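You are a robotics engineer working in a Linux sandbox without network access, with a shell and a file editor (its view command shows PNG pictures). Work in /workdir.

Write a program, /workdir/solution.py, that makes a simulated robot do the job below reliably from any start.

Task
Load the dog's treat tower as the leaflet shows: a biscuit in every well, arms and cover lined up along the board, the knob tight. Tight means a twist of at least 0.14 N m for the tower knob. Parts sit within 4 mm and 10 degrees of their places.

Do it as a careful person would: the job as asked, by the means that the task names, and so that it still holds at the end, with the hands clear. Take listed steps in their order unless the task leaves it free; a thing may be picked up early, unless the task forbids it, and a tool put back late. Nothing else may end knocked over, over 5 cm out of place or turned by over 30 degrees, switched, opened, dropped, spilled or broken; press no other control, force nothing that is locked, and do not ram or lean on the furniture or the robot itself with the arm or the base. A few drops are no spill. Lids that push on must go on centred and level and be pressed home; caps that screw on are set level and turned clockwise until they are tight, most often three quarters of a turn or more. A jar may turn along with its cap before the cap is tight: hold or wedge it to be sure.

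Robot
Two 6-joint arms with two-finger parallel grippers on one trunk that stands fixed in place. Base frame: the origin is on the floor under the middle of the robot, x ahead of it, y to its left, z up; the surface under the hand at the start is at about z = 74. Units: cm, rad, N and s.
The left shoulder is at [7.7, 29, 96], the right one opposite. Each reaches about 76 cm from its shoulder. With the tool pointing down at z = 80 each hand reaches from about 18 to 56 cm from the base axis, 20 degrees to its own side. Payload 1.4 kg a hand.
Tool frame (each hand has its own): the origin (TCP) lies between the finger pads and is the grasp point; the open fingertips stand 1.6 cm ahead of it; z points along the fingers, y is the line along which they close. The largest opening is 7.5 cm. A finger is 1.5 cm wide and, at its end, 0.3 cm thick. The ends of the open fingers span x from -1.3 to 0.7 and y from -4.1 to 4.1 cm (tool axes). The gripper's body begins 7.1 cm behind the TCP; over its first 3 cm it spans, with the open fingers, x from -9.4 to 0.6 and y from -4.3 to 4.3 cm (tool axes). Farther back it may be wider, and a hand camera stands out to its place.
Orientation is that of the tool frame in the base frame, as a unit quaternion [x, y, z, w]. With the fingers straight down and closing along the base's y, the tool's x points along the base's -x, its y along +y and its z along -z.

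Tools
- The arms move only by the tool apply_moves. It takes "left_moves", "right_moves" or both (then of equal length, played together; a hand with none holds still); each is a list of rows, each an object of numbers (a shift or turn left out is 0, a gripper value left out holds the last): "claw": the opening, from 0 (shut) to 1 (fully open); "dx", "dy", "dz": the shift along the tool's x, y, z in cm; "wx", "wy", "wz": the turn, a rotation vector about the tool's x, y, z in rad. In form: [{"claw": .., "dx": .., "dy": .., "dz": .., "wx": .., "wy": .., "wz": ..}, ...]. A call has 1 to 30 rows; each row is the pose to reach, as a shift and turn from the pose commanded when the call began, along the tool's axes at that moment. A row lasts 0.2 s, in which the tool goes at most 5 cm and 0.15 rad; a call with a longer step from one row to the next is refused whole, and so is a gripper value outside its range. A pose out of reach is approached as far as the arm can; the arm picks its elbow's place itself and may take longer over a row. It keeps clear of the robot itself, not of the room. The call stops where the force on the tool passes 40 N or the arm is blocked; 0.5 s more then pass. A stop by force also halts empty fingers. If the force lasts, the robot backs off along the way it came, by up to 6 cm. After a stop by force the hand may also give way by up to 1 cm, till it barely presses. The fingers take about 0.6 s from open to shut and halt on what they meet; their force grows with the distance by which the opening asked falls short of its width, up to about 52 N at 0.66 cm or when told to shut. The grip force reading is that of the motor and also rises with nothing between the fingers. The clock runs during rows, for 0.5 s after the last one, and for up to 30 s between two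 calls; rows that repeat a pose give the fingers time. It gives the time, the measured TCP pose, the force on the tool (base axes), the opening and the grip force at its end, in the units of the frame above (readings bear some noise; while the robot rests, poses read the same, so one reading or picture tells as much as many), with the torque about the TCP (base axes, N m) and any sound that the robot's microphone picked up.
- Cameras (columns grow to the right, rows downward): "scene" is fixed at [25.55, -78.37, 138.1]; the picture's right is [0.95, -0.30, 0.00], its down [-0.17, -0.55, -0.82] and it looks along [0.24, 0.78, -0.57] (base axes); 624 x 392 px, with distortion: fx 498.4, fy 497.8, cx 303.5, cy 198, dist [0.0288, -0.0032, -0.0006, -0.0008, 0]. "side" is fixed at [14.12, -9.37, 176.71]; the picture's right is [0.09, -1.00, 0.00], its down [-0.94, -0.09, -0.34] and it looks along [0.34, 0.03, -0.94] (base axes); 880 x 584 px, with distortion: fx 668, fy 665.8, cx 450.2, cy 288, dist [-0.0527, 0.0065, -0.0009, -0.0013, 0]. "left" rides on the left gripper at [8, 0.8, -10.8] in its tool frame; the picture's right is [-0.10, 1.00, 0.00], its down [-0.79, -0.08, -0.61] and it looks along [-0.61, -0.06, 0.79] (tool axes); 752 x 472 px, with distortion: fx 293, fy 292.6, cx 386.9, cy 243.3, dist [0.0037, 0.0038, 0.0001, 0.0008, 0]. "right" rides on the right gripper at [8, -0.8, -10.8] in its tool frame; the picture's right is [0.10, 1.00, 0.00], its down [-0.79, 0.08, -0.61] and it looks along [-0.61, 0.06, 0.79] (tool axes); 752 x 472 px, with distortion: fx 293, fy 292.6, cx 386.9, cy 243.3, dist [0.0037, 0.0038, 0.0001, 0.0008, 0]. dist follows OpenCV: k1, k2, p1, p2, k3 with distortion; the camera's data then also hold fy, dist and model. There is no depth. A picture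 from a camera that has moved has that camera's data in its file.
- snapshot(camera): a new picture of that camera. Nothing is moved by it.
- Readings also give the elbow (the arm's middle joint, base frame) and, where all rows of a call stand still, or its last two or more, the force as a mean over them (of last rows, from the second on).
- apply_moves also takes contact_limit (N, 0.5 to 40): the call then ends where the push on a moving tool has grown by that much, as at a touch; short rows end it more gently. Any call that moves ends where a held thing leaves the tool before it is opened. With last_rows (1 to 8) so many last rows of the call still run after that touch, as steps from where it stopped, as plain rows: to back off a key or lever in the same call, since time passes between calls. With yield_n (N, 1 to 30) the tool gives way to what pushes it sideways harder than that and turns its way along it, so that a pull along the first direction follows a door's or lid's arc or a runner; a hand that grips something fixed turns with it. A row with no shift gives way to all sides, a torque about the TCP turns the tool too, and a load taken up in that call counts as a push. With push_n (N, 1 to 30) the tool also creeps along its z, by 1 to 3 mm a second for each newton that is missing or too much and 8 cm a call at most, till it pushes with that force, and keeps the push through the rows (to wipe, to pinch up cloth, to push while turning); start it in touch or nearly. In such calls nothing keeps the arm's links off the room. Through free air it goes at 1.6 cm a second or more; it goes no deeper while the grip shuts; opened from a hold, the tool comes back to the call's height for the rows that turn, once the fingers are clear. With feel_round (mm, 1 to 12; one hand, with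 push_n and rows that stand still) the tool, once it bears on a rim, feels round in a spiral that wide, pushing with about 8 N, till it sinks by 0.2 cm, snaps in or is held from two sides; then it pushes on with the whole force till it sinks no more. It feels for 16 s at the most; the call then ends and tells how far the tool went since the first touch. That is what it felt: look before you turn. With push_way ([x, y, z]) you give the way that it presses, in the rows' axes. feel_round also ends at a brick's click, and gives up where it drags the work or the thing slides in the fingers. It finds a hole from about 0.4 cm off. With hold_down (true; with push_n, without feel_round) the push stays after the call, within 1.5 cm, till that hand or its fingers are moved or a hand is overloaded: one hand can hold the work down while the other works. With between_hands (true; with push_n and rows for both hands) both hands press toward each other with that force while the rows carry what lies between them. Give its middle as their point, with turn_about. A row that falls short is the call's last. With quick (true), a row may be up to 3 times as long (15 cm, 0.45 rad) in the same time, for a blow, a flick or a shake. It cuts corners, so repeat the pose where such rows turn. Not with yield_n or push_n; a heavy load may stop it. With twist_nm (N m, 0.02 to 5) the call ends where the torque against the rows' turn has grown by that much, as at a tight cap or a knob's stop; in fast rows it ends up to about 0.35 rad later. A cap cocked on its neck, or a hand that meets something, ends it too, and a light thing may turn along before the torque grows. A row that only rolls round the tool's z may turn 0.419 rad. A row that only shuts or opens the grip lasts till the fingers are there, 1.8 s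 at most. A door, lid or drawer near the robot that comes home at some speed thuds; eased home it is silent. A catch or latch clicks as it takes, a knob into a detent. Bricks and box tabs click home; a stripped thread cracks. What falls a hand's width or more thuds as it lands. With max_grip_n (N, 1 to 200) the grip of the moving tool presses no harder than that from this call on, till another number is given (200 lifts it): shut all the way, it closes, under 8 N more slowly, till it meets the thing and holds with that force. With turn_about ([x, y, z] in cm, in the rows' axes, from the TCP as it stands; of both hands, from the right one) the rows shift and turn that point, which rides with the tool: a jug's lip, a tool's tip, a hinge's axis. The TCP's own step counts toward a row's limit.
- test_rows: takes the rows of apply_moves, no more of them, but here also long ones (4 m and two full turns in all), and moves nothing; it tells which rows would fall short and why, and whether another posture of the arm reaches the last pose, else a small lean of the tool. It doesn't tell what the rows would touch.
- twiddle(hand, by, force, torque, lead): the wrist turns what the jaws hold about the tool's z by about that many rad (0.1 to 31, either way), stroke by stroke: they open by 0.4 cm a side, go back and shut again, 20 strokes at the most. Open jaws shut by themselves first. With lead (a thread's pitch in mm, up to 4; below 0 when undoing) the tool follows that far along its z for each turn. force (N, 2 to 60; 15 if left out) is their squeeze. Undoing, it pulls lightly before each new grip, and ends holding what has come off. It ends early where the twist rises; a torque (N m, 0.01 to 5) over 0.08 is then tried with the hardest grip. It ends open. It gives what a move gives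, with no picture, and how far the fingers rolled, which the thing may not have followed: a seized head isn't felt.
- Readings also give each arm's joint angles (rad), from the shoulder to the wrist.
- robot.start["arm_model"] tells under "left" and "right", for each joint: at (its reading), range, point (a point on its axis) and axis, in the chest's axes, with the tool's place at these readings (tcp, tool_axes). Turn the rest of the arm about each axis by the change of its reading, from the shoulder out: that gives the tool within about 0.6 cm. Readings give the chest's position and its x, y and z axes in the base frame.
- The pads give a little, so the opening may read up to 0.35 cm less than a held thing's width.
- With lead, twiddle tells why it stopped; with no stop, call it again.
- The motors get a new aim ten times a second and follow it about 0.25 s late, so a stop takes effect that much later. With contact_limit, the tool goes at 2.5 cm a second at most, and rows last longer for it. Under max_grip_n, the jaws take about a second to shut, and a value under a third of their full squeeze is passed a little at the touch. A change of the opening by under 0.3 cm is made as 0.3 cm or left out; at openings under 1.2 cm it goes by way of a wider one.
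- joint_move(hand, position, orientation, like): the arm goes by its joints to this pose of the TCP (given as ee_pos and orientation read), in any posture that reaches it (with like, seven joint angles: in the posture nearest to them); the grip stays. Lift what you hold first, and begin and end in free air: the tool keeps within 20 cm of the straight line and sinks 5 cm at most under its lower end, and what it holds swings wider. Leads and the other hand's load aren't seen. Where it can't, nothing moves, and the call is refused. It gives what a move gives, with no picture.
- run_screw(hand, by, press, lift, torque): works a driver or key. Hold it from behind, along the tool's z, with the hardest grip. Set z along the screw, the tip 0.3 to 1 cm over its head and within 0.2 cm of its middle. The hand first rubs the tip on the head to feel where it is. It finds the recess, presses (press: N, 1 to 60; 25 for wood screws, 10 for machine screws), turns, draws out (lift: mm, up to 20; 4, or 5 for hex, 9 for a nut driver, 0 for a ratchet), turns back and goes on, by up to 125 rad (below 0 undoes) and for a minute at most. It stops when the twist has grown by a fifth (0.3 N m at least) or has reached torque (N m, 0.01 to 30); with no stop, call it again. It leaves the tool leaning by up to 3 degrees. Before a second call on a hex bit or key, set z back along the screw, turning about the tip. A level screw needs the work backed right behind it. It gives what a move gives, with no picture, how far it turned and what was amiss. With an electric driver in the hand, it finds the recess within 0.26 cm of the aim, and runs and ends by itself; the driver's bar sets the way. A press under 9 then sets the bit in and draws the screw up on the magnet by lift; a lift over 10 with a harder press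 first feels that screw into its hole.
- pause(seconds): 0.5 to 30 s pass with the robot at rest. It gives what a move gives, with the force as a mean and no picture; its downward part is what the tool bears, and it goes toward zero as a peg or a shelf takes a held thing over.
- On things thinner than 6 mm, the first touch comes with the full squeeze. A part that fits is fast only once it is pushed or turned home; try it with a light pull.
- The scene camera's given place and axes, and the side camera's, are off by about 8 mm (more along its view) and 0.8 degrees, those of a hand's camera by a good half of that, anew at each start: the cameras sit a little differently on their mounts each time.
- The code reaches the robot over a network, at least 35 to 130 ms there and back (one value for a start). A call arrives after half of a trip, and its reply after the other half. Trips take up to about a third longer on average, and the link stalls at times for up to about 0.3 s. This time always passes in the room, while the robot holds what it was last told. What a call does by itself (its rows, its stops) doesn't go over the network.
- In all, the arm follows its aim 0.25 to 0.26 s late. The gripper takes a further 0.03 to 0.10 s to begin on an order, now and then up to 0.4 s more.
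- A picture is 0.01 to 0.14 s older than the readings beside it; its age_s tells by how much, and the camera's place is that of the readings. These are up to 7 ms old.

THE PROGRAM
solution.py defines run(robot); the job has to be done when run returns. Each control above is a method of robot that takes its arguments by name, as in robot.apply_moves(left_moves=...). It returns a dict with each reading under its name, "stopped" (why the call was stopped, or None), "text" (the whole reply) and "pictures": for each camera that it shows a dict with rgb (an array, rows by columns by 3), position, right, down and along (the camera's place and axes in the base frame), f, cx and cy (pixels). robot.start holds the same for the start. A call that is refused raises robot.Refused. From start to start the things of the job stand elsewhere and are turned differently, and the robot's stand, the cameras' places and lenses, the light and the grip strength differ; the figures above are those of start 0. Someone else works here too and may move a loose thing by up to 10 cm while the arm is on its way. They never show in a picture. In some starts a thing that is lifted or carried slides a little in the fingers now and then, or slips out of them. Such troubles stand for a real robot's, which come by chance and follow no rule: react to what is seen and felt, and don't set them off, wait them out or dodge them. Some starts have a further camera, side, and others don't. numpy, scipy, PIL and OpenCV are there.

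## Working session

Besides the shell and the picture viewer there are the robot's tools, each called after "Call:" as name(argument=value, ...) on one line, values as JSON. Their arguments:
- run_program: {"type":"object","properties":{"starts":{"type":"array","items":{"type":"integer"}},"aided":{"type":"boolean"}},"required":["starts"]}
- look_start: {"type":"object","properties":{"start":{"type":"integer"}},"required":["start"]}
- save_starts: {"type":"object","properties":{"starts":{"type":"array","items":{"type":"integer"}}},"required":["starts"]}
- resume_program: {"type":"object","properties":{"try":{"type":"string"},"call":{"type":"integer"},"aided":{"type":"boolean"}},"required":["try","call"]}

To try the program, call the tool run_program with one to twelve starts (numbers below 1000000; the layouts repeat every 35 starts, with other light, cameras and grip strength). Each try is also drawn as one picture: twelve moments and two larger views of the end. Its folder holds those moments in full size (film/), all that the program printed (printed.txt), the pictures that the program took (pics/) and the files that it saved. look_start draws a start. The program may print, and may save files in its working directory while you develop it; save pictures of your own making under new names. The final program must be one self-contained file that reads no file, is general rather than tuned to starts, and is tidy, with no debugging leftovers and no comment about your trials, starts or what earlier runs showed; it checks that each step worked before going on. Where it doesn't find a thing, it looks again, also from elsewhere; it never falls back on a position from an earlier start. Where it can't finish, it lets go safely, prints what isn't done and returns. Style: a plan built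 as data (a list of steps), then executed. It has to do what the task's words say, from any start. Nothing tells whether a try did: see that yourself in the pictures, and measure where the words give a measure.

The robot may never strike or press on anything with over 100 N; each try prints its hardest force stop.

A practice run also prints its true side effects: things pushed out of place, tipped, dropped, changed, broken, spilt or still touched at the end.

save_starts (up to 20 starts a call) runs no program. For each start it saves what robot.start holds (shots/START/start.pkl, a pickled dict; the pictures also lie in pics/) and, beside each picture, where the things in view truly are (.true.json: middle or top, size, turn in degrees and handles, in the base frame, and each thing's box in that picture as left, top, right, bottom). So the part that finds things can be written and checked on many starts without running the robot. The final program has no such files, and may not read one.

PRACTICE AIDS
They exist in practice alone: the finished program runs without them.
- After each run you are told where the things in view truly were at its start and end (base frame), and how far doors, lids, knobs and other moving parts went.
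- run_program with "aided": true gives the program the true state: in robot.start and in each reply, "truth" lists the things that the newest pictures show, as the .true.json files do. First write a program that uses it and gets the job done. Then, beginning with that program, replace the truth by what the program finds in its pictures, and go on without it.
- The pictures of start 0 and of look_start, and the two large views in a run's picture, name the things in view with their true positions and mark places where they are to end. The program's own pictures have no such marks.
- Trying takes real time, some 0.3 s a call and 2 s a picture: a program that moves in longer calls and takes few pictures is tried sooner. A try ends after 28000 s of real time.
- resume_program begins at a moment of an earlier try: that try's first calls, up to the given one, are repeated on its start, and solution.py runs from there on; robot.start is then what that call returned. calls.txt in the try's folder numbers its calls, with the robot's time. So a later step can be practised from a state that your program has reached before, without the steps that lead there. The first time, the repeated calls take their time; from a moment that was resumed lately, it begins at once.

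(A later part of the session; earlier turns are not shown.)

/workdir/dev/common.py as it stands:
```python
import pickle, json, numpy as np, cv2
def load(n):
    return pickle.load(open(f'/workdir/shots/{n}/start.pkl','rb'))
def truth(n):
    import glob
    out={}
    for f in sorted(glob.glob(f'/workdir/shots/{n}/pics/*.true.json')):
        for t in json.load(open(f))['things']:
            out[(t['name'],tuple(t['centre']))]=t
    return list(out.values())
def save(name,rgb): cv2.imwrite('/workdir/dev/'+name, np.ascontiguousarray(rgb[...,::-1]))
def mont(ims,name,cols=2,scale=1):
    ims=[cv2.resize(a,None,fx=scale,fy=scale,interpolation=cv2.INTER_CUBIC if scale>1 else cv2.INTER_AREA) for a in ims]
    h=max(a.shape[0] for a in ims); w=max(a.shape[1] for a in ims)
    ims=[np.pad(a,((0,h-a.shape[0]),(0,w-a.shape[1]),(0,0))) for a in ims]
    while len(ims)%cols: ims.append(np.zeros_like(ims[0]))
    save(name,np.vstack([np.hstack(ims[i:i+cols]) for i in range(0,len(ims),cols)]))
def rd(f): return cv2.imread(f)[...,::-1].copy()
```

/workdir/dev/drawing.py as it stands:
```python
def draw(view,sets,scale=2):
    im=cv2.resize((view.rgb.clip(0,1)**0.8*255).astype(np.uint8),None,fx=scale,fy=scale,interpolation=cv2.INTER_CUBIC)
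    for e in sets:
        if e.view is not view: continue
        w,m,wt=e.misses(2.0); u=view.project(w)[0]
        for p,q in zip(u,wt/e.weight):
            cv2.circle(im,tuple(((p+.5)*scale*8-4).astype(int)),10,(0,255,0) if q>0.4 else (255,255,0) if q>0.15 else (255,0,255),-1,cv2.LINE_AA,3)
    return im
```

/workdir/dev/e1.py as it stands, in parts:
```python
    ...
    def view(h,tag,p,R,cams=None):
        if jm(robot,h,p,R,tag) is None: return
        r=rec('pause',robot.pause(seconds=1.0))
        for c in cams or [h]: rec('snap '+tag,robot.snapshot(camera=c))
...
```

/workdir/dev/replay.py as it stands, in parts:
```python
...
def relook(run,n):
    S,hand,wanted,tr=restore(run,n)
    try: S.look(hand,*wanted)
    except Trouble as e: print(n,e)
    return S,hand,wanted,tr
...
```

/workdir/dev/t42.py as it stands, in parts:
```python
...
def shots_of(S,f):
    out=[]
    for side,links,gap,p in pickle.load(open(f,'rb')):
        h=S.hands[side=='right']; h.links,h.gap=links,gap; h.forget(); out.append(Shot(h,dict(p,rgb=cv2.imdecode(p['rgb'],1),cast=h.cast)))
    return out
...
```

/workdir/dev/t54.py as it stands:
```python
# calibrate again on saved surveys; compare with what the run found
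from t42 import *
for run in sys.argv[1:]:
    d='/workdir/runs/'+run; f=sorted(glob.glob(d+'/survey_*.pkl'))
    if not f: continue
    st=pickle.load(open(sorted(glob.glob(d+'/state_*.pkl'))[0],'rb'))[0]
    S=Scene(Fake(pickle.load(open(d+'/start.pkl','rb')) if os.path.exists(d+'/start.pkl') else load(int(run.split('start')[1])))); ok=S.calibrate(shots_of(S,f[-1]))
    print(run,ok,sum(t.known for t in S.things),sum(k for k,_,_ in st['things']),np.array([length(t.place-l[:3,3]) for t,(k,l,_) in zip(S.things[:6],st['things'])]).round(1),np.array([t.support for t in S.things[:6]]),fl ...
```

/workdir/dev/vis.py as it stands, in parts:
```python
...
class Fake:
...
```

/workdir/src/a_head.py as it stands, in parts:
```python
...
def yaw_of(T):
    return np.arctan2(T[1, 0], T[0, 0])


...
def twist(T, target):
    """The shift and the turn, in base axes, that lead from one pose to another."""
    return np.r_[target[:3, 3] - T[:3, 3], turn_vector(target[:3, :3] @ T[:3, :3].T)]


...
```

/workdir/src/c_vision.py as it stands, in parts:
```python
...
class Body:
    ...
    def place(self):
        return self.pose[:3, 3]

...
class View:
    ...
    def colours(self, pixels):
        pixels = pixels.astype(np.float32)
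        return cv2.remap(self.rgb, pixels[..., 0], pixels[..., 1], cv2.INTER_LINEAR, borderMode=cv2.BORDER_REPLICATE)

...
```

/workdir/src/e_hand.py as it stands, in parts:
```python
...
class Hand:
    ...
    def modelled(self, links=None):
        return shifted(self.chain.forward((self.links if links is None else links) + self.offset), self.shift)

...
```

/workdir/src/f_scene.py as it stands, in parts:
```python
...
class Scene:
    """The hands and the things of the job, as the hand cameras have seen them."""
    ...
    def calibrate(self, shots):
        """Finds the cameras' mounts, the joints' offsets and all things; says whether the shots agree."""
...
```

View /workdir/dev/a.png

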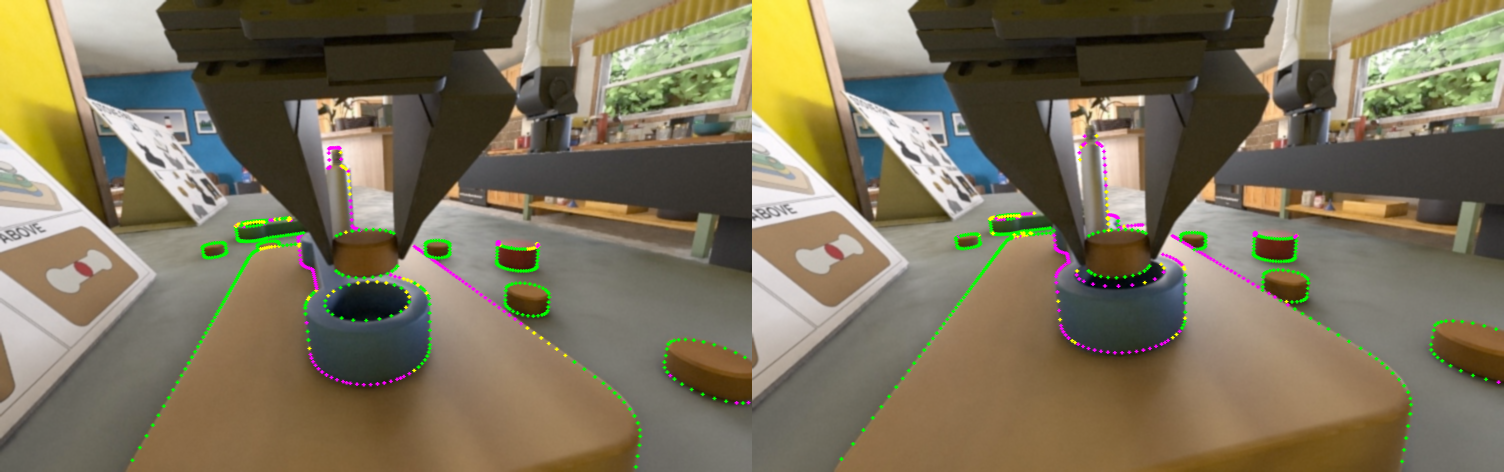

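```bash
cd /workdir; cat src/c_vision.py src/d_arm.py
```

```text
# ---------------------------------------------------------------- vision
class Body:
    """A pose, given in its parent's frame; how much of its outline the last fit saw, and what share of that fitted."""

    def __init__(self, name, local, shape=None, colour=None, parent=None):
        self.name, self.local, self.shape, self.colour, self.parent = name, local, shape, colour, parent
        self.seen = self.support = 0.0

    @property
    def pose(self):
        return self.local if self.parent is None else self.parent.pose @ self.local

    @property
    def place(self):
        return self.pose[:3, 3]

    def chain(self):
        return [self] + (self.parent.chain() if self.parent else [])


# Hue and its spread (degrees), and the range of saturation, of each colour.
COLOURS = {"blue": (215, 22, 0.25, 1.0), "green": (115, 32, 0.22, 1.0), "yellow": (47, 9, 0.63, 1.0),
           "white": (40, 40, 0.0, 0.42), "red": (5, 13, 0.5, 1.0), "biscuit": (28, 7, 0.5, 0.85),
           "wood": (33, 8, 0.42, 0.78)}
GREY = np.array([1.04, 1.03, 0.93])  # the tint of greys under the warm light for which these colours hold
GLOSSY = ("blue", "green", "yellow")  # seen at a low angle, these tops mirror the room, so their edges count less


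def colour_cast(rgb):
    """How a camera tints its pictures, judged by what is nearly grey in one."""
    pixels = rgb.reshape(-1, 3) + 1.0
    greys = pixels[(np.ptp(pixels, axis=1) < 0.42 * pixels.max(1)) & (pixels.max(1) < 250)]
    return (greys / greys.mean(1)[:, None]).mean(0) / GREY


def likeness(rgb, colour):
    """How well each colour fits a named one, from 0 to 1."""
    hsv = cv2.cvtColor(np.ascontiguousarray(rgb, np.float32).reshape(1, -1, 3), cv2.COLOR_RGB2HSV)
    hue, saturation, value = np.moveaxis(hsv.reshape(rgb.shape), -1, 0)
    if colour == "dark":
        return np.clip((0.6 - value) / 0.15, 0, 1) * np.clip((1.1 - saturation) / 0.6, 0, 1)
    if colour == "steel":
        return np.clip((0.65 - saturation) / 0.3, 0.1, 1)
    middle, spread, low, high = COLOURS[colour]
    off = np.maximum(low - saturation, saturation - high).clip(0) / 0.08
    tint = np.abs(wrap(hue - middle, 360)) / spread * (np.clip((saturation - 0.1) / 0.3, 0, 1) if low == 0 else 1)
    return np.exp(-0.5 * tint ** 4 - 0.5 * off ** 2) * np.clip(value / 0.08, 0, 1)


class View:
    """A picture, the camera that took it, and the parts of its hand that are in the way."""

    def __init__(self, picture, camera, blockers=()):
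        self.rgb = cv2.GaussianBlur((picture["rgb"] / (255 * picture["cast"])).astype(np.float32), (0, 0), 0.7)
        self.focus = np.array([picture["f"], picture.get("fy", picture["f"])])
        self.centre = np.array([picture["cx"], picture["cy"]]) + PIXEL_OFFSET
        self.dist = picture.get("dist", np.zeros(5))
        self.size = np.array(self.rgb.shape[1::-1])
        self.camera, self.blockers, self.likeness = camera, list(blockers), {}

    def project(self, points):
        """Pixels of points in the base frame, and whether they lie in the picture."""
        q = carry(inverse(self.camera.pose), points)
        x, y = (q[:, :2] / np.maximum(q[:, 2:], 0.1)).clip(-2, 2).T
        k1, k2, p1, p2, k3 = self.dist
        r = x * x + y * y
        radial = 1 + r * (k1 + r * (k2 + r * k3))
        pixels = np.c_[x * radial + 2 * p1 * x * y + p2 * (r + 2 * x * x),
                       y * radial + p1 * (r + 2 * y * y) + 2 * p2 * x * y] * self.focus + self.centre
        return pixels, (q[:, 2] > 1.5) & (pixels > 3).all(1) & (pixels < self.size - 4).all(1)

    def slopes(self, points):
        """How the pixels change with the points: one 2 x 3 matrix each."""
        R = self.camera.pose[:3, :3]
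        q = (points - self.camera.place) @ R
        S = np.zeros((len(q), 2, 3))
        S[:, 0, 0] = S[:, 1, 1] = 1
        S[:, :, 2] = -q[:, :2] / q[:, 2:]
        return (S * self.focus[:, None] / q[:, 2, None, None]) @ R.T

    def colours(self, pixels):
        pixels = pixels.astype(np.float32)
        return cv2.remap(self.rgb, pixels[..., 0], pixels[..., 1], cv2.INTER_LINEAR, borderMode=cv2.BORDER_REPLICATE)

    def hidden(self, points, bodies, grow=0.0):
        """Which points have one of the bodies in front of them."""
        out = np.zeros(len(points), bool)
        for body in bodies:
            back = inverse(body.pose)
            eye, local = carry(back, self.camera.place), carry(back, points)
            behind = np.zeros(len(points), bool)
            for solid in body.shape.solids:
                behind |= solid.entry(eye, local, grow if body.colour in ("dark", None) else -0.03) < 0.995
            out |= behind & ~body.shape.open_to(eye, local)
        return out

    def covered(self, bodies, grow):
        """A mask of the pixels that show one of the bodies."""
        mask = np.zeros(self.rgb.shape[:2], np.uint8)
        for body in bodies:
            for solid in body.shape.solids:
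                points = carry(body.pose, solid.points)
                points = points[carry(inverse(self.camera.pose), points)[:, 2] > 1]
                if len(points) > 2:
                    cv2.fillConvexPoly(mask, cv2.convexHull(self.project(points)[0].astype(np.int32)), 1)
        return cv2.dilate(mask, np.ones((2 * grow + 1,) * 2, np.uint8))


PIXEL_OFFSET = -0.5


def camera_pose(picture):
    axes = np.c_[picture["right"], picture["down"], picture["along"]]
    return pose(picture["position"], Rotation.from_matrix(axes).as_matrix())


class Edges:
    """The visible outline of one body in one view, and the picture's edges across it."""
    STEP = 0.5

    def __init__(self, view, body, others, reach):
        self.view, self.body = view, body
        T = body.pose
        eye = carry(inverse(T), view.camera.place)
        groups = []
        for solid in body.shape.solids:
            points, steps, outward = solid.outline(eye, body.shape.gloss)
            free = np.ones(len(points), bool)
            for other in body.shape.solids:
                if other is not solid:
                    free &= np.isinf(other.entry(eye, points, -0.005))
            groups.append(np.c_[points, steps, outward, np.zeros(len(points))][free])
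        groups += [np.c_[np.hstack(rim), np.ones(len(rim[0]))] for rim in body.shape.hole_rims(eye)]
        rows = np.vstack(groups)
        rows = rows[view.project(carry(T, rows[:, :3]))[1]]
        rows = rows[~view.hidden(carry(T, rows[:, :3]), others, 0.12)]
        self.points, self.rim = rows[:, :3], rows[:, 9] > 0
        self.count = len(rows)
        if self.count:
            world = carry(T, self.points)
            S = view.slopes(world)
            along = np.einsum("nij,nj->ni", S, rows[:, 3:6] @ T[:3, :3].T)
            size = np.linalg.norm(along, axis=1) + 1e-9
            normal = np.c_[along[:, 1], -along[:, 0]] / size[:, None]
            outward = np.einsum("nij,nj->ni", S, rows[:, 6:9] @ T[:3, :3].T)
            self.normal = normal * np.where((normal * outward).sum(1) < 0, -1, 1)[:, None]
            slope = (eye[2] - self.points[:, 2]) / np.linalg.norm(eye - self.points, axis=1)
            grazed = (np.abs(self.points[:, 2] - body.shape.height) < 0.1) & (slope > 0) & (body.colour in GLOSSY)
            self.weight = np.minimum(size, 6.0) / 6.0 * np.where(grazed, np.clip(slope / 0.35, 0.3, 1), 1)
            self.origin = view.project(world)[0]
            self.offsets = np.arange(-reach, reach + 0.1, self.STEP)
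            self.score = self.edge_score(reach)

    def edge_score(self, reach):
        """Along each normal: how much the picture looks like the body's edge, and where that edge lies."""
        pad = 6
        along = np.arange(-reach - pad * self.STEP, reach + pad * self.STEP + 0.1, self.STEP)
        rgb = self.view.colours(self.origin[:, None] + self.normal[:, None] * along[None, :, None])
        like = likeness(rgb, self.body.colour)
        n = len(self.offsets)

        def at(values, k):
            return values[:, pad + k:pad + k + n]

        level = np.maximum(at(rgb, -4), at(rgb, 4)).max(2) + 0.05
        change = np.linalg.norm(at(rgb, 1) - at(rgb, -1), axis=2)
        contrast = np.linalg.norm(at(rgb, 3) - at(rgb, -3), axis=2) / level
        darker = (at(rgb, -4) - at(rgb, 4)).max(2) / level
        inside, outside = at(like, -5), at(like, 5)
        if self.body.colour in ("dark", "white"):
            sign = -1 if self.body.colour == "dark" else 1
            outside = outside * np.clip(1 - sign * (at(rgb, -5) - at(rgb, 5)).mean(2) / level / 0.2, 0, 1)
        kind = np.where(self.rim[:, None], np.clip(darker / 0.2, 0, 1) * (0.3 + 0.7 * inside),
                        (0.05 + 0.95 * inside) * (1 - 0.8 * outside))
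        before, after = np.roll(change, 1, 1), np.roll(change, -1, 1)
        peak = (change >= before) & (change > after)
        peak[:, [0, -1]] = False
        bend = np.minimum(before - 2 * change + after, -1e-9)
        self.where = self.offsets + self.STEP * (0.5 * (before - after) / bend).clip(-0.5, 0.5)
        return peak * kind * np.clip((contrast - 0.03) / 0.15, 0, 1)

    def misses(self, width):
        """For each point: how far its likeliest edge lies, and how much that edge counts."""
        world = carry(self.body.pose, self.points)
        moved = ((self.view.project(world)[0] - self.origin) * self.normal).sum(1)
        apart = self.where - moved[:, None]
        worth = self.score / (1 + (apart / width) ** 2) ** 2
        best = worth.argmax(1)
        rows = np.arange(self.count)
        return world, apart[rows, best], worth[rows, best] * self.weight


def outlines(shown, blockers, reach):
    found = [Edges(view, body, [b for b in {*bodies, *blockers, *view.blockers} if b is not body], reach)
             for view, bodies in shown.items() for body in bodies]
    return [edges for edges in found if edges.count >= 4]


def fit(shown, doubts, blockers=(), reach=17):
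    """Lays the bodies that each view shows on its edges, by moving each doubted pose along its own six axes."""
    nodes = list(doubts)
    slot = {node: slice(6 * i, 6 * i + 6) for i, node in enumerate(nodes)}
    start = [node.local for node in nodes]
    stiffness = np.concatenate([np.maximum(doubts[node], 1e-5) ** -2.0 for node in nodes])
    for stage, widths in ((reach, np.array([12, 9, 7, 5]) * reach / 18), (9, (5, 4, 3, 2.2)), (4, (2, 1.5, 1.2, 1.2))):
        sets = outlines(shown, blockers, stage)
        for width in widths:
            H = np.diag(stiffness)
            away = [inverse(a) @ node.local for a, node in zip(start, nodes)]
            g = -stiffness * np.concatenate([np.r_[d[:3, 3], turn_vector(d[:3, :3])] for d in away])
            for e in sets:
                world, miss, weight = e.misses(width)
                pull = np.einsum("ni,nij->nj", e.normal, e.view.slopes(world))
                J = np.zeros((e.count, len(g)))
                for sign, chain in ((1, e.body.chain()), (-1, e.view.camera.chain())):
                    for node in slot.keys() & chain:
                        R, levers = node.pose[:3, :3], world - node.place
                        J[:, slot[node]] += sign * np.c_[pull @ R, np.cross(levers, pull) @ R]
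                weight = weight / (0.7 * width) ** 2
                H += J.T @ (J * weight[:, None])
                g += J.T @ (miss * weight)
            step = np.linalg.solve(H, g)
            for node in nodes:
                s = step[slot[node]]
                node.local = node.local @ pose(s[:3], turn(s[3:]))
    for body in {body for group in shown.values() for body in group}:
        own = [e for e in sets if e.body is body]
        body.seen = sum(e.weight.sum() for e in own)
        body.support = sum(e.misses(2.0)[2].sum() for e in own) / (body.seen + 1e-9)
    return sets


def merit(bodies):
    """The share of several bodies' outlines that fitted."""
    return sum(body.support * body.seen for body in bodies) / (sum(body.seen for body in bodies) + 1e-9)


# The table as a grid of cells, for searches and for heights.
CELL, CORNER, CELLS = 0.4, np.array([10.0, -68.0]), (210, 340)
GRID = np.c_[np.indices(CELLS).reshape(2, -1).T * CELL + CORNER, np.zeros(CELLS[0] * CELLS[1])]


def footprint(shape, yaw, grow):
    """The cells, around a middle one, that a shape stands on."""
    half = int((max(np.abs(solid.corners[:, :2]).max() for solid in shape.solids) * 1.2 + 2) / CELL)
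    mask = np.zeros((2 * half + 1,) * 2, np.uint8)
    for solid in shape.solids:
        corners = carry(flat(0, 0, 0, yaw), solid.corners)[:, 1::-1] / CELL + half
        cv2.fillConvexPoly(mask, cv2.convexHull((corners * 16).astype(np.int32)), 1, shift=4)
    change = cv2.dilate if grow > 0 else cv2.erode
    return change(mask, disc(abs(grow))).astype(np.float32)


def disc(cells):
    return cv2.getStructuringElement(cv2.MORPH_ELLIPSE, (2 * cells + 1,) * 2)


def sightings(view, body, blockers, count, floor=TABLE):
    """The likeliest poses, with their scores, at which a thing of this shape and colour lies in a view."""
    if body.colour not in view.likeness:
        view.likeness[body.colour] = likeness(view.rgb, body.colour)
    like, shown = view.likeness[body.colour], 1 - view.covered([*blockers, *view.blockers], 3)
    filled, valid = np.ones(len(GRID), np.float32), np.ones(len(GRID), np.float32)
    for z in (0.25, body.shape.height - 0.15):
        pixels, inside = view.project(GRID + UP * (floor + z))
        at = tuple(np.where(inside[:, None], pixels + 0.5, 0).astype(int).T[::-1])
        valid *= inside * shown[at]
        value = like[at]
        if body.colour == "white" and valid.any():
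            light = view.rgb.max(2)[at]
            value = value * np.clip((light / np.median(light[valid > 0]) - 1.12) / 0.2, 0, 1)
        filled = np.minimum(filled, value)
    filled, valid = (filled * valid).reshape(CELLS).astype(np.float32), valid.reshape(CELLS)
    yaws = np.radians(np.arange(0, 180, 6)) if body.shape.long else [0.0]
    scores = []
    for yaw in yaws:
        inner = footprint(body.shape, yaw, -1)
        ring = footprint(body.shape, yaw, 4) - footprint(body.shape, yaw, 1)
        scores.append(cv2.filter2D(filled + 0.25 * (1 - valid), -1, inner / inner.sum())
                      - 1.5 * cv2.filter2D(filled, -1, ring / ring.sum()))
    best, which = np.max(scores, 0), np.argmax(scores, 0).ravel()
    peaks = np.flatnonzero((best >= cv2.dilate(best, disc(6))) & (best > 0.35))
    peaks = peaks[np.argsort(-best.ravel()[peaks])[:count]]
    return [(flat(*GRID[i, :2], floor, yaws[which[i]]), float(best.ravel()[i])) for i in peaks]


# ---------------------------------------------------------------- kinematics
def cross(a, b):
    return np.array([a[1] * b[2] - a[2] * b[1], a[2] * b[0] - a[0] * b[2], a[0] * b[1] - a[1] * b[0]])


def angle_about(axis, a, b):
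    """The turn about an axis that leads from one direction to another."""
    return np.arctan2(axis @ cross(a, b), a @ b - (a @ axis) * (b @ axis))


class Chain:
    """The six moving joints of one arm: swing, shoulder, elbow, and the wrist's pitch, yaw and roll."""

    def __init__(self, start, side):
        model = start["arm_model"][side]
        chest = pose(start["chest position"], np.array(start["chest axes"]).T)
        self.moving = [i for i, (low, high) in enumerate(model["range"]) if high > low]
        self.rest = np.array(model["at"])[self.moving]
        self.low, self.high = np.array(model["range"])[self.moving].T
        self.points = p = carry(chest, np.array(model["point"])[self.moving])
        axes = np.array(model["axis"])[self.moving] @ chest[:3, :3].T
        self.axes = a = axes / np.linalg.norm(axes, axis=1)[:, None]
        self.tool = chest @ pose(model["tcp"], Rotation.from_matrix(np.array(model["tool_axes"]).T).as_matrix())
        self.wrist = p[5] + a[5] * ((p[4] - p[5]) @ a[5])

    def links(self, q):
        """How each link has moved from its rest."""
        T, out = np.eye(4), []
        for point, axis, angle in zip(self.points, self.axes, q - self.rest):
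            R = turn(axis * angle)
            T = T @ pose(point - R @ point, R)
            out.append(T)
        return np.array(out)

    def forward(self, q):
        return self.links(q)[-1] @ self.tool

    def joints(self, q):
        """The tool's pose, and each joint's place and axis."""
        links = self.links(q)
        places = np.einsum("nij,nj->ni", links[:, :3, :3], self.points) + links[:, :3, 3]
        return links[-1] @ self.tool, places, np.einsum("nij,nj->ni", links[:, :3, :3], self.axes)

    def jacobian(self, q):
        T, places, axes = self.joints(q)
        return T, np.vstack([np.cross(axes, T[:3, 3] - places).T, axes.T])

    def solve(self, target):
        """The joint angles for a pose, elbow up; the arm stretches toward one that is too far."""
        p, a = self.points, self.axes
        motion = target @ inverse(self.tool)
        wrist = carry(motion, self.wrist)
        swing = angle_about(a[0], self.wrist - p[0], wrist - p[0])
        back = turn(-swing * a[0])
        wrist, R = back @ (wrist - p[0]) + p[0], back @ motion[:3, :3]
        along = R @ a[5]
        sideways = a[1] * np.sign(cross(a[4], a[5]) @ a[1])
        yaw = np.arcsin(np.clip(along @ sideways, -1, 1)) - np.arcsin(a[5] @ sideways)
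        yawed = turn(a[4] * yaw)
        pitch = angle_about(a[1], yawed @ a[5], along)
        pitched = turn(a[1] * pitch)
        roll = angle_about(a[5], a[4], (pitched @ yawed).T @ R @ a[4])
        span = wrist - pitched @ (self.wrist - p[3]) - p[1]
        upper, fore = p[2] - p[1], p[3] - p[2]
        bend = np.arccos(np.clip((span @ span - upper @ upper - fore @ fore) / (2 * length(upper) * length(fore)), -1, 1))
        elbow = bend - angle_about(a[1], upper, fore)
        shoulder = angle_about(a[1], upper + turn(a[1] * elbow) @ fore, span)
        return self.rest + [swing, shoulder, elbow, pitch - shoulder - elbow, yaw, roll]

    def room(self, q):
        """How far the joints are from their stops, and the elbow from being straight."""
        return min((q - self.low).min(), (self.high - q).min(), (q[2] - STRAIGHT) / 2)


STRAIGHT = 0.34
```

```bash
cd /workdir/dev; cat vis.py t42.py | head -50; cat > t61.py <<'E'
from replay import *
for run,n in (('050_start9',15),('050_start9',16),('050_start9',12)):
    S,hand,wanted,tr=relook(run,n); print('cast',hand.cast)
    for e in S.edges:
        if e.body.name=='blue arm':
            rgb=e.view.colours((e.origin-e.normal*2.5)[None]); hsv=cv2.cvtColor(rgb,cv2.COLOR_RGB2HSV)[0]
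            print(n,' '.join('%d/%d/%d'%(h,s*100,v*100) for h,s,v in hsv[~e.rim][::2]))
E
python t61.py; python t54.py 050_start24 050_start13; grep -h offsets ../runs/04[26]*/log.txt ../runs/050*/log.txt
```

```text
from common import *
import glob,time
for f in sorted(glob.glob('/workdir/src/[a-y]_*.py')): exec(compile(open(f).read(),f,'exec'))
np.set_printoptions(precision=2,suppress=True,linewidth=170)
exec(open('/workdir/dev/drawing.py').read())
def true_bodies(T):
    out=[]
    for t in T:
        k=t['name'].split()[0]; P=flat(*t['centre'][:2],t['foot_top_z'][0],np.radians(t['yaw']))
        if 'board' in t['name']:
            b=Body('board',P,SHAPES['board'],'wood'); out+=[b,Body('post',pose(),SHAPES['post'],'steel',b)]
        elif k in('blue','green','yellow'): out.append(Body(k,P,SHAPES['arm'],k))
        elif k=='white': out.append(Body(k,P,SHAPES['cover'],k))
        elif k=='dog': out.append(Body('biscuit',P,SHAPES['biscuit'],'biscuit'))
        elif k=='tower': out.append(Body('knob',P,SHAPES['knob'],'red'))
    return out
class Fake:
    def __init__(s,start): s.start=start
# calibrate again on saved surveys
from replay import *
import glob
def shots_of(S,f):
    out=[]
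    for side,links,gap,p in pickle.load(open(f,'rb')):
        h=S.hands[side=='right']; h.links,h.gap=links,gap; h.forget(); out.append(Shot(h,dict(p,rgb=cv2.imdecode(p['rgb'],1),cast=h.cast)))
    return out
_b=Scene.board_in; G=[]
def board_in(S,shot): T=_b(S,shot); G.append('-' if T is None else '+'); return T
Scene.board_in=board_in
if __name__=='__main__':
  for run in sys.argv[1:]:
    d='/workdir/runs/'+run
    for f in sorted(glob.glob(d+'/survey_*.pkl'))[:3]:
        S=Scene(Fake(pickle.load(open(d+'/start.pkl','rb')) if os.path.exists(d+'/start.pkl') else load(int(run.split('start')[1])))); G.clear()
        t=time.time(); ok=S.calibrate(shots_of(S,f))
        print(run,f[-8:-4],ok,''.join(G),*[np.degrees(h.offset[3:]).round(1) for h in S.hands],'known',sum(t.known for t in S.things),'%.0fs'%(time.time()-t),S.board.place[:2],flush=True)
cast [1.   1.01 0.99]
15 207/9/44 32/12/27 35/24/22 212/3/45 47/14/14 33/26/21 271/1/49 252/2/50 26/55/34 25/32/43 22/26/45 64/11/13 72/10/13 75/21/12 182/12/11 223/29/17 204/26/13 179/18/23 207/18/21 225/15/42 251/11/42 176/5/16 104/5/18 225/15/39 218/36/34 223/40/35 230/28/26 218/28/36 229/22/18 233/24/23 259/3/55 133/17/11 247/9/39 235/13/41 230/10/48 227/7/53 246/4/55 198/18/13 175/14/12 124/18/11 135/21/11 78/45/9 117/23/10 105/19/9 27/11/31 28/19/33 32/16/32 28/22/29 33/23/26 232/7/58
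16 the blue arm isn't where it was
cast [1.   1.01 0.99]
16 193/14/25 74/8/19 46/16/16 235/8/70 226/18/58 252/5/73 267/4/76 267/3/77 289/2/65 88/10/14 98/9/13 57/16/13 213/38/18 213/36/16 211/5/37 203/16/24 197/7/20 314/3/43 16/6/45 206/14/17 100/3/19 233/6/52 222/39/46 224/32/32 231/7/43 225/21/22 229/20/23 345/5/44 356/7/43 253/5/56 323/2/62 339/1/62 197/16/15 95/24/12 159/16/13 196/17/14 181/20/14 72/50/10 96/20/11 99/20/11 139/17/11 28/10/37 32/12/36 45/10/32 25/51/37
cast [1.   1.01 0.99]
12 218/15/47 161/13/16 65/9/15 220/13/53 133/13/13 64/8/14 228/13/55 229/14/55 224/13/54 222/13/54 224/15/46 218/17/42 131/14/13 131/15/13 198/10/16 177/13/10 221/28/16 200/17/10 191/14/22 204/15/20 221/20/37 225/19/36 226/15/35 83/2/15 49/8/17 217/24/34 217/38/32 223/40/32 231/29/24 216/33/32 224/27/16 230/28/22 224/21/39 223/13/48 110/13/11 77/39/8 76/41/8 227/20/36 218/19/42 216/22/43 219/14/47 134/4/13 153/12/10 94/24/9 92/23/8 251/3/31 339/1/30 234/7/32 226/12/35 221/12/34 222/16/35 226/11/54 226/10/56 232/9/57 242/5/59
050_start24 True 12 12 [0. 0. 0. 0. 0. 0.] [0.85 0.8  0.86 0.74 0.95 0.9 ]
050_start13 True 12 12 [0. 0. 0. 0. 0. 0.] [0.85 0.73 0.84 0.69 0.89 0.89]
  65   101  offsets [-0.4  0.1  0.4  2.   1.2 -1.1] [-0.5  0.1  0.2  2.9  1.7 -3.5] known 12
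  25    35  offsets [-0.2  0.   0.2  0.  -1.2  1.7] [-0.3 -0.   0.1 -0.3 -1.7  1.4] known 12
  25    35  offsets [-0.2  0.   0.2 -0.1 -0.7  1.3] [-0.6  0.   0.2  3.6  1.  -4.2] known 12
  25    36  offsets [-0.   0.   0.1  2.3  0.8  1.5] [ 0.   0.1  0.1 -1.3  1.  -0. ] known 12
  25    35  offsets [ 0.4  0.  -0.  -1.   0.9 -1. ] [ 0.3  0.   0.  -0.4  2.3 -1.9] known 12
  45    92  offsets [-0.3 -0.   0.1  2.2  0.2 -1.9] [-0.3 -0.1  0.1  0.4 -0.6 -0. ] known 12
  25    34  offsets [-0.5  0.1  0.2  2.5  1.   1.2] [-0.2 -0.   0.2 -2.   0.2 -1.7] known 12
  25    36  offsets [-0.2  0.1  0.2 -1.6  0.4 -1. ] [-0.6  0.   0.1  1.4  1.6 -4.8] known 12
  25    35  offsets [-0.3  0.   0.2  0.1 -1.2  1.6] [-0.2 -0.   0.1 -0.3 -1.7  1.3] known 12
  25    35  offsets [-0.4 -0.   0.   0.9 -2.9 -0. ] [-0.3  0.   0.1 -0.1 -0.2 -3.1] known 12
  25    34  offsets [ 0.1  0.1  0.1 -0.  -1.  -0.6] [ 0.2  0.1  0.1 -1.7  1.  -1. ] known 12
  25    35  offsets [ 0.4  0.  -0.  -1.   0.9 -1. ] [ 0.3  0.   0.  -0.5  2.3 -1.9] known 12
  25    34  offsets [-0.3 -0.   0.1  2.2 -1.4 -4.1] [-0.2  0.   0.1 -2.1 -0.2  1.1] known 12
  25    36  offsets [-0.3 -0.1  0.1  0.8 -0.3 -1. ] [-0.6  0.1  0.2  3.1  0.5 -1.3] known 12
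  25    34  offsets [-0.5  0.1  0.2  2.5  1.1  1.2] [-0.2  0.   0.2 -2.   0.2 -1.6] known 12
  25    36  offsets [-0.1  0.1  0.1 -0.3  0.   2.9] [ 0.1 -0.   0.2  0.5  2.  -0.3] known 12
  25    36  offsets [-0.8  0.   0.1  1.5 -1.1 -1.7] [-0.4 -0.1  0.1  2.5  0.2 -2.5] known 12
  25    35  offsets [ 0.2  0.   0.1 -0.4  1.6  1.3] [ 0.1 -0.   0.  -1.4  0.1 -2.3] known 12
  25    36  offsets [ 0.7  0.3  0.1 -6.6  0.6  1.9] [ 0.4 -0.  -0.   1.2 -0.8 -3.5] known 12
  25    35  offsets [ 1.2  0.   0.  -3.6  1.7  1.7] [ 0.9  0.1  0.  -3.1  1.4 -0.8] known 12
  25    34  offsets [ 0.   0.2  0.2 -0.4  1.8 -0.6] [ 0.2 -0.   0.1  0.3  0.7 -2. ] known 12
  25    35  offsets [-0.2  0.   0.1  2.1  0.8 -3.8] [ 0.  -0.   0.3 -1.7  2.9 -0.7] known 12
  25    33  offsets [-0.2  0.   0.2 -0.8  0.1 -1.3] [-0.2  0.   0.1  5.2 -0.4  3.6] known 12
  25    34  offsets [-0.   0.  -0.  -1.8  0.1 -5.1] [ 0.2 -0.1  0.1 -0.7  0.7 -0.2] known 12
  25    36  offsets [-1.4  0.   0.2 -4.8  1.3 -2.2] [-1.4 -1.4 -0.2  6.1 -1.7 -1.7] known 12
  25    34  offsets [-0.5  0.4  0.1  6.1  2.4  0.4] [-0.  -0.   0.2 -3.6  0.7 -2. ] known 12
  25    34  offsets [-0.2 -0.1  0.  -0.6 -1.1  0.4] [-0.2 -0.2 -0.1  1.5 -0.5  1.3] known 12
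  25    35  offsets [-0.7  0.1  0.2  3.5 -0.1  0.3] [-0.4  0.   0.1 -3.6 -2.8 -0.6] known 12
```

```bash
cd /workdir/dev; cat > t62.py <<'E'
from t42 import *
_fo=vis.fit_offsets; LAST={}
def fo(hands,board,seen):
    B=_fo(hands,board,seen); LAST.update(B=B,seen=seen); return B
vis.fit_offsets=fo
if __name__=='__main__':
  for run in sys.argv[1:]:
    d='/workdir/runs/'+run; f=sorted(glob.glob(d+'/survey_*.pkl'))
    S=Scene(Fake(pickle.load(open(d+'/start.pkl','rb')))); shots=shots_of(S,f[-1]); G.clear(); ok=S.calibrate(shots); print(run,''.join(G),S.board.place,np.degrees(yaw_of(S.board.pose)))
    for shot,T in LAST['seen'].items(): print(shot.hand.side[0],twist(shot.hand.modelled(shot.links),LAST['B']@T)*[1,1,1,57,57,57])
    for h in S.hands: print('mount',twist(h.mount,h.camera.local)*[1,1,1,57,57,57],np.degrees(h.offset),h.shift)
    print(*[t.place[:2] for t in S.things])
    ims=[draw(s,[e for e in S.edges if e.view is s],1)[::-1,::-1] for s in shots]
    mont(ims[5:9],'a.png',2,1)
E
python t62.py 050_start25 050_start24
```

```text
050_start25 ++++++++++++++++++++ [58.55 -7.5  74.  ] 90.92928159046762
l [ 0.14  0.04 -0.08  0.1  -0.54  0.06]
l [-0.56  0.45 -0.14  0.39  0.25  0.07]
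l [ 0.05  0.02 -0.09  0.26  0.22 -0.2 ]
l [-0.06 -0.07  0.08 -0.   -0.09  0.06]
l [ 0.39  0.    0.15 -0.39 -0.54  0.03]
r [-0.04 -0.23  0.05 -0.31 -0.36 -0.14]
r [-0.07 -0.26 -0.01 -0.24 -0.05 -0.19]
r [-0.19 -0.   -0.15 -0.01  0.14  0.15]
r [ 0.04  0.12 -0.02  0.1  -0.01  0.06]
r [ 0.11  0.03  0.1   0.26 -0.4   0.22]
mount [-0.26 -0.1  -0.27  0.15  0.51  0.36] [-0.48  0.37  0.08  6.19  2.4   0.35] [ 1.79 -1.96 -0.45]
mount [ 0.52  0.22 -0.74 -0.    0.45 -0.23] [-0.01 -0.04  0.2  -3.65  0.7  -2.06] [-1.46 -0.37  0.24]
[58.55 -7.5 ] [ 55.05 -27.11] [61.2  28.37] [ 51.69 -40.69] [54.5  14.07] [34.34 -5.88] [ 40.4  -24.08] [39.44 10.28] [ 36.95 -17.34] [35.27 18.02] [43.55 -8.29] [ 45.32 -14.17]
050_start24 ++++++++++++++++++++ [62.    7.03 74.  ] 91.62384153356881
l [-0.2   0.64  0.09  0.61 -0.52  0.05]
l [-0.39  0.48 -0.04  0.36 -0.23  0.13]
l [-0.21  0.27 -0.15 -0.39  0.3  -0.06]
l [ 0.3  -0.02 -0.03 -0.12  0.02 -0.07]
l [ 0.44  0.58  0.07  0.02 -0.22 -0.29]
r [ 0.43 -0.09  0.6  -0.45 -0.26 -0.18]
r [-0.12 -0.2   0.24 -0.5   0.19  0.11]
r [-0.6  -0.42  0.13  0.01  0.8   0.08]
r [ 0.09 -0.14  0.48  0.66  0.32  0.14]
r [ 0.21 -0.55  0.89  0.58  0.05  0.11]
mount [ 0.34 -0.05 -0.17  0.36  0.22 -0.28] [-1.38  0.01  0.23 -4.84  1.27 -2.25] [-2.07 -0.39  0.3 ]
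mount [-0.3  -0.04  0.59  0.95  0.03  0.61] [-1.38 -1.38 -0.16  6.13 -1.63 -1.75] [ 2.04  1.71 -0.56]
[62.    7.03] [ 64.58 -18.3 ] [57.93 44.43] [ 47.24 -28.43] [59.65 28.52] [ 47.03 -14.18] [31.45 -1.95] [37.03 -7.49] [37.79  6.  ] [35.34 33.41] [ 38.24 -18.75] [27.77 12.99]
```

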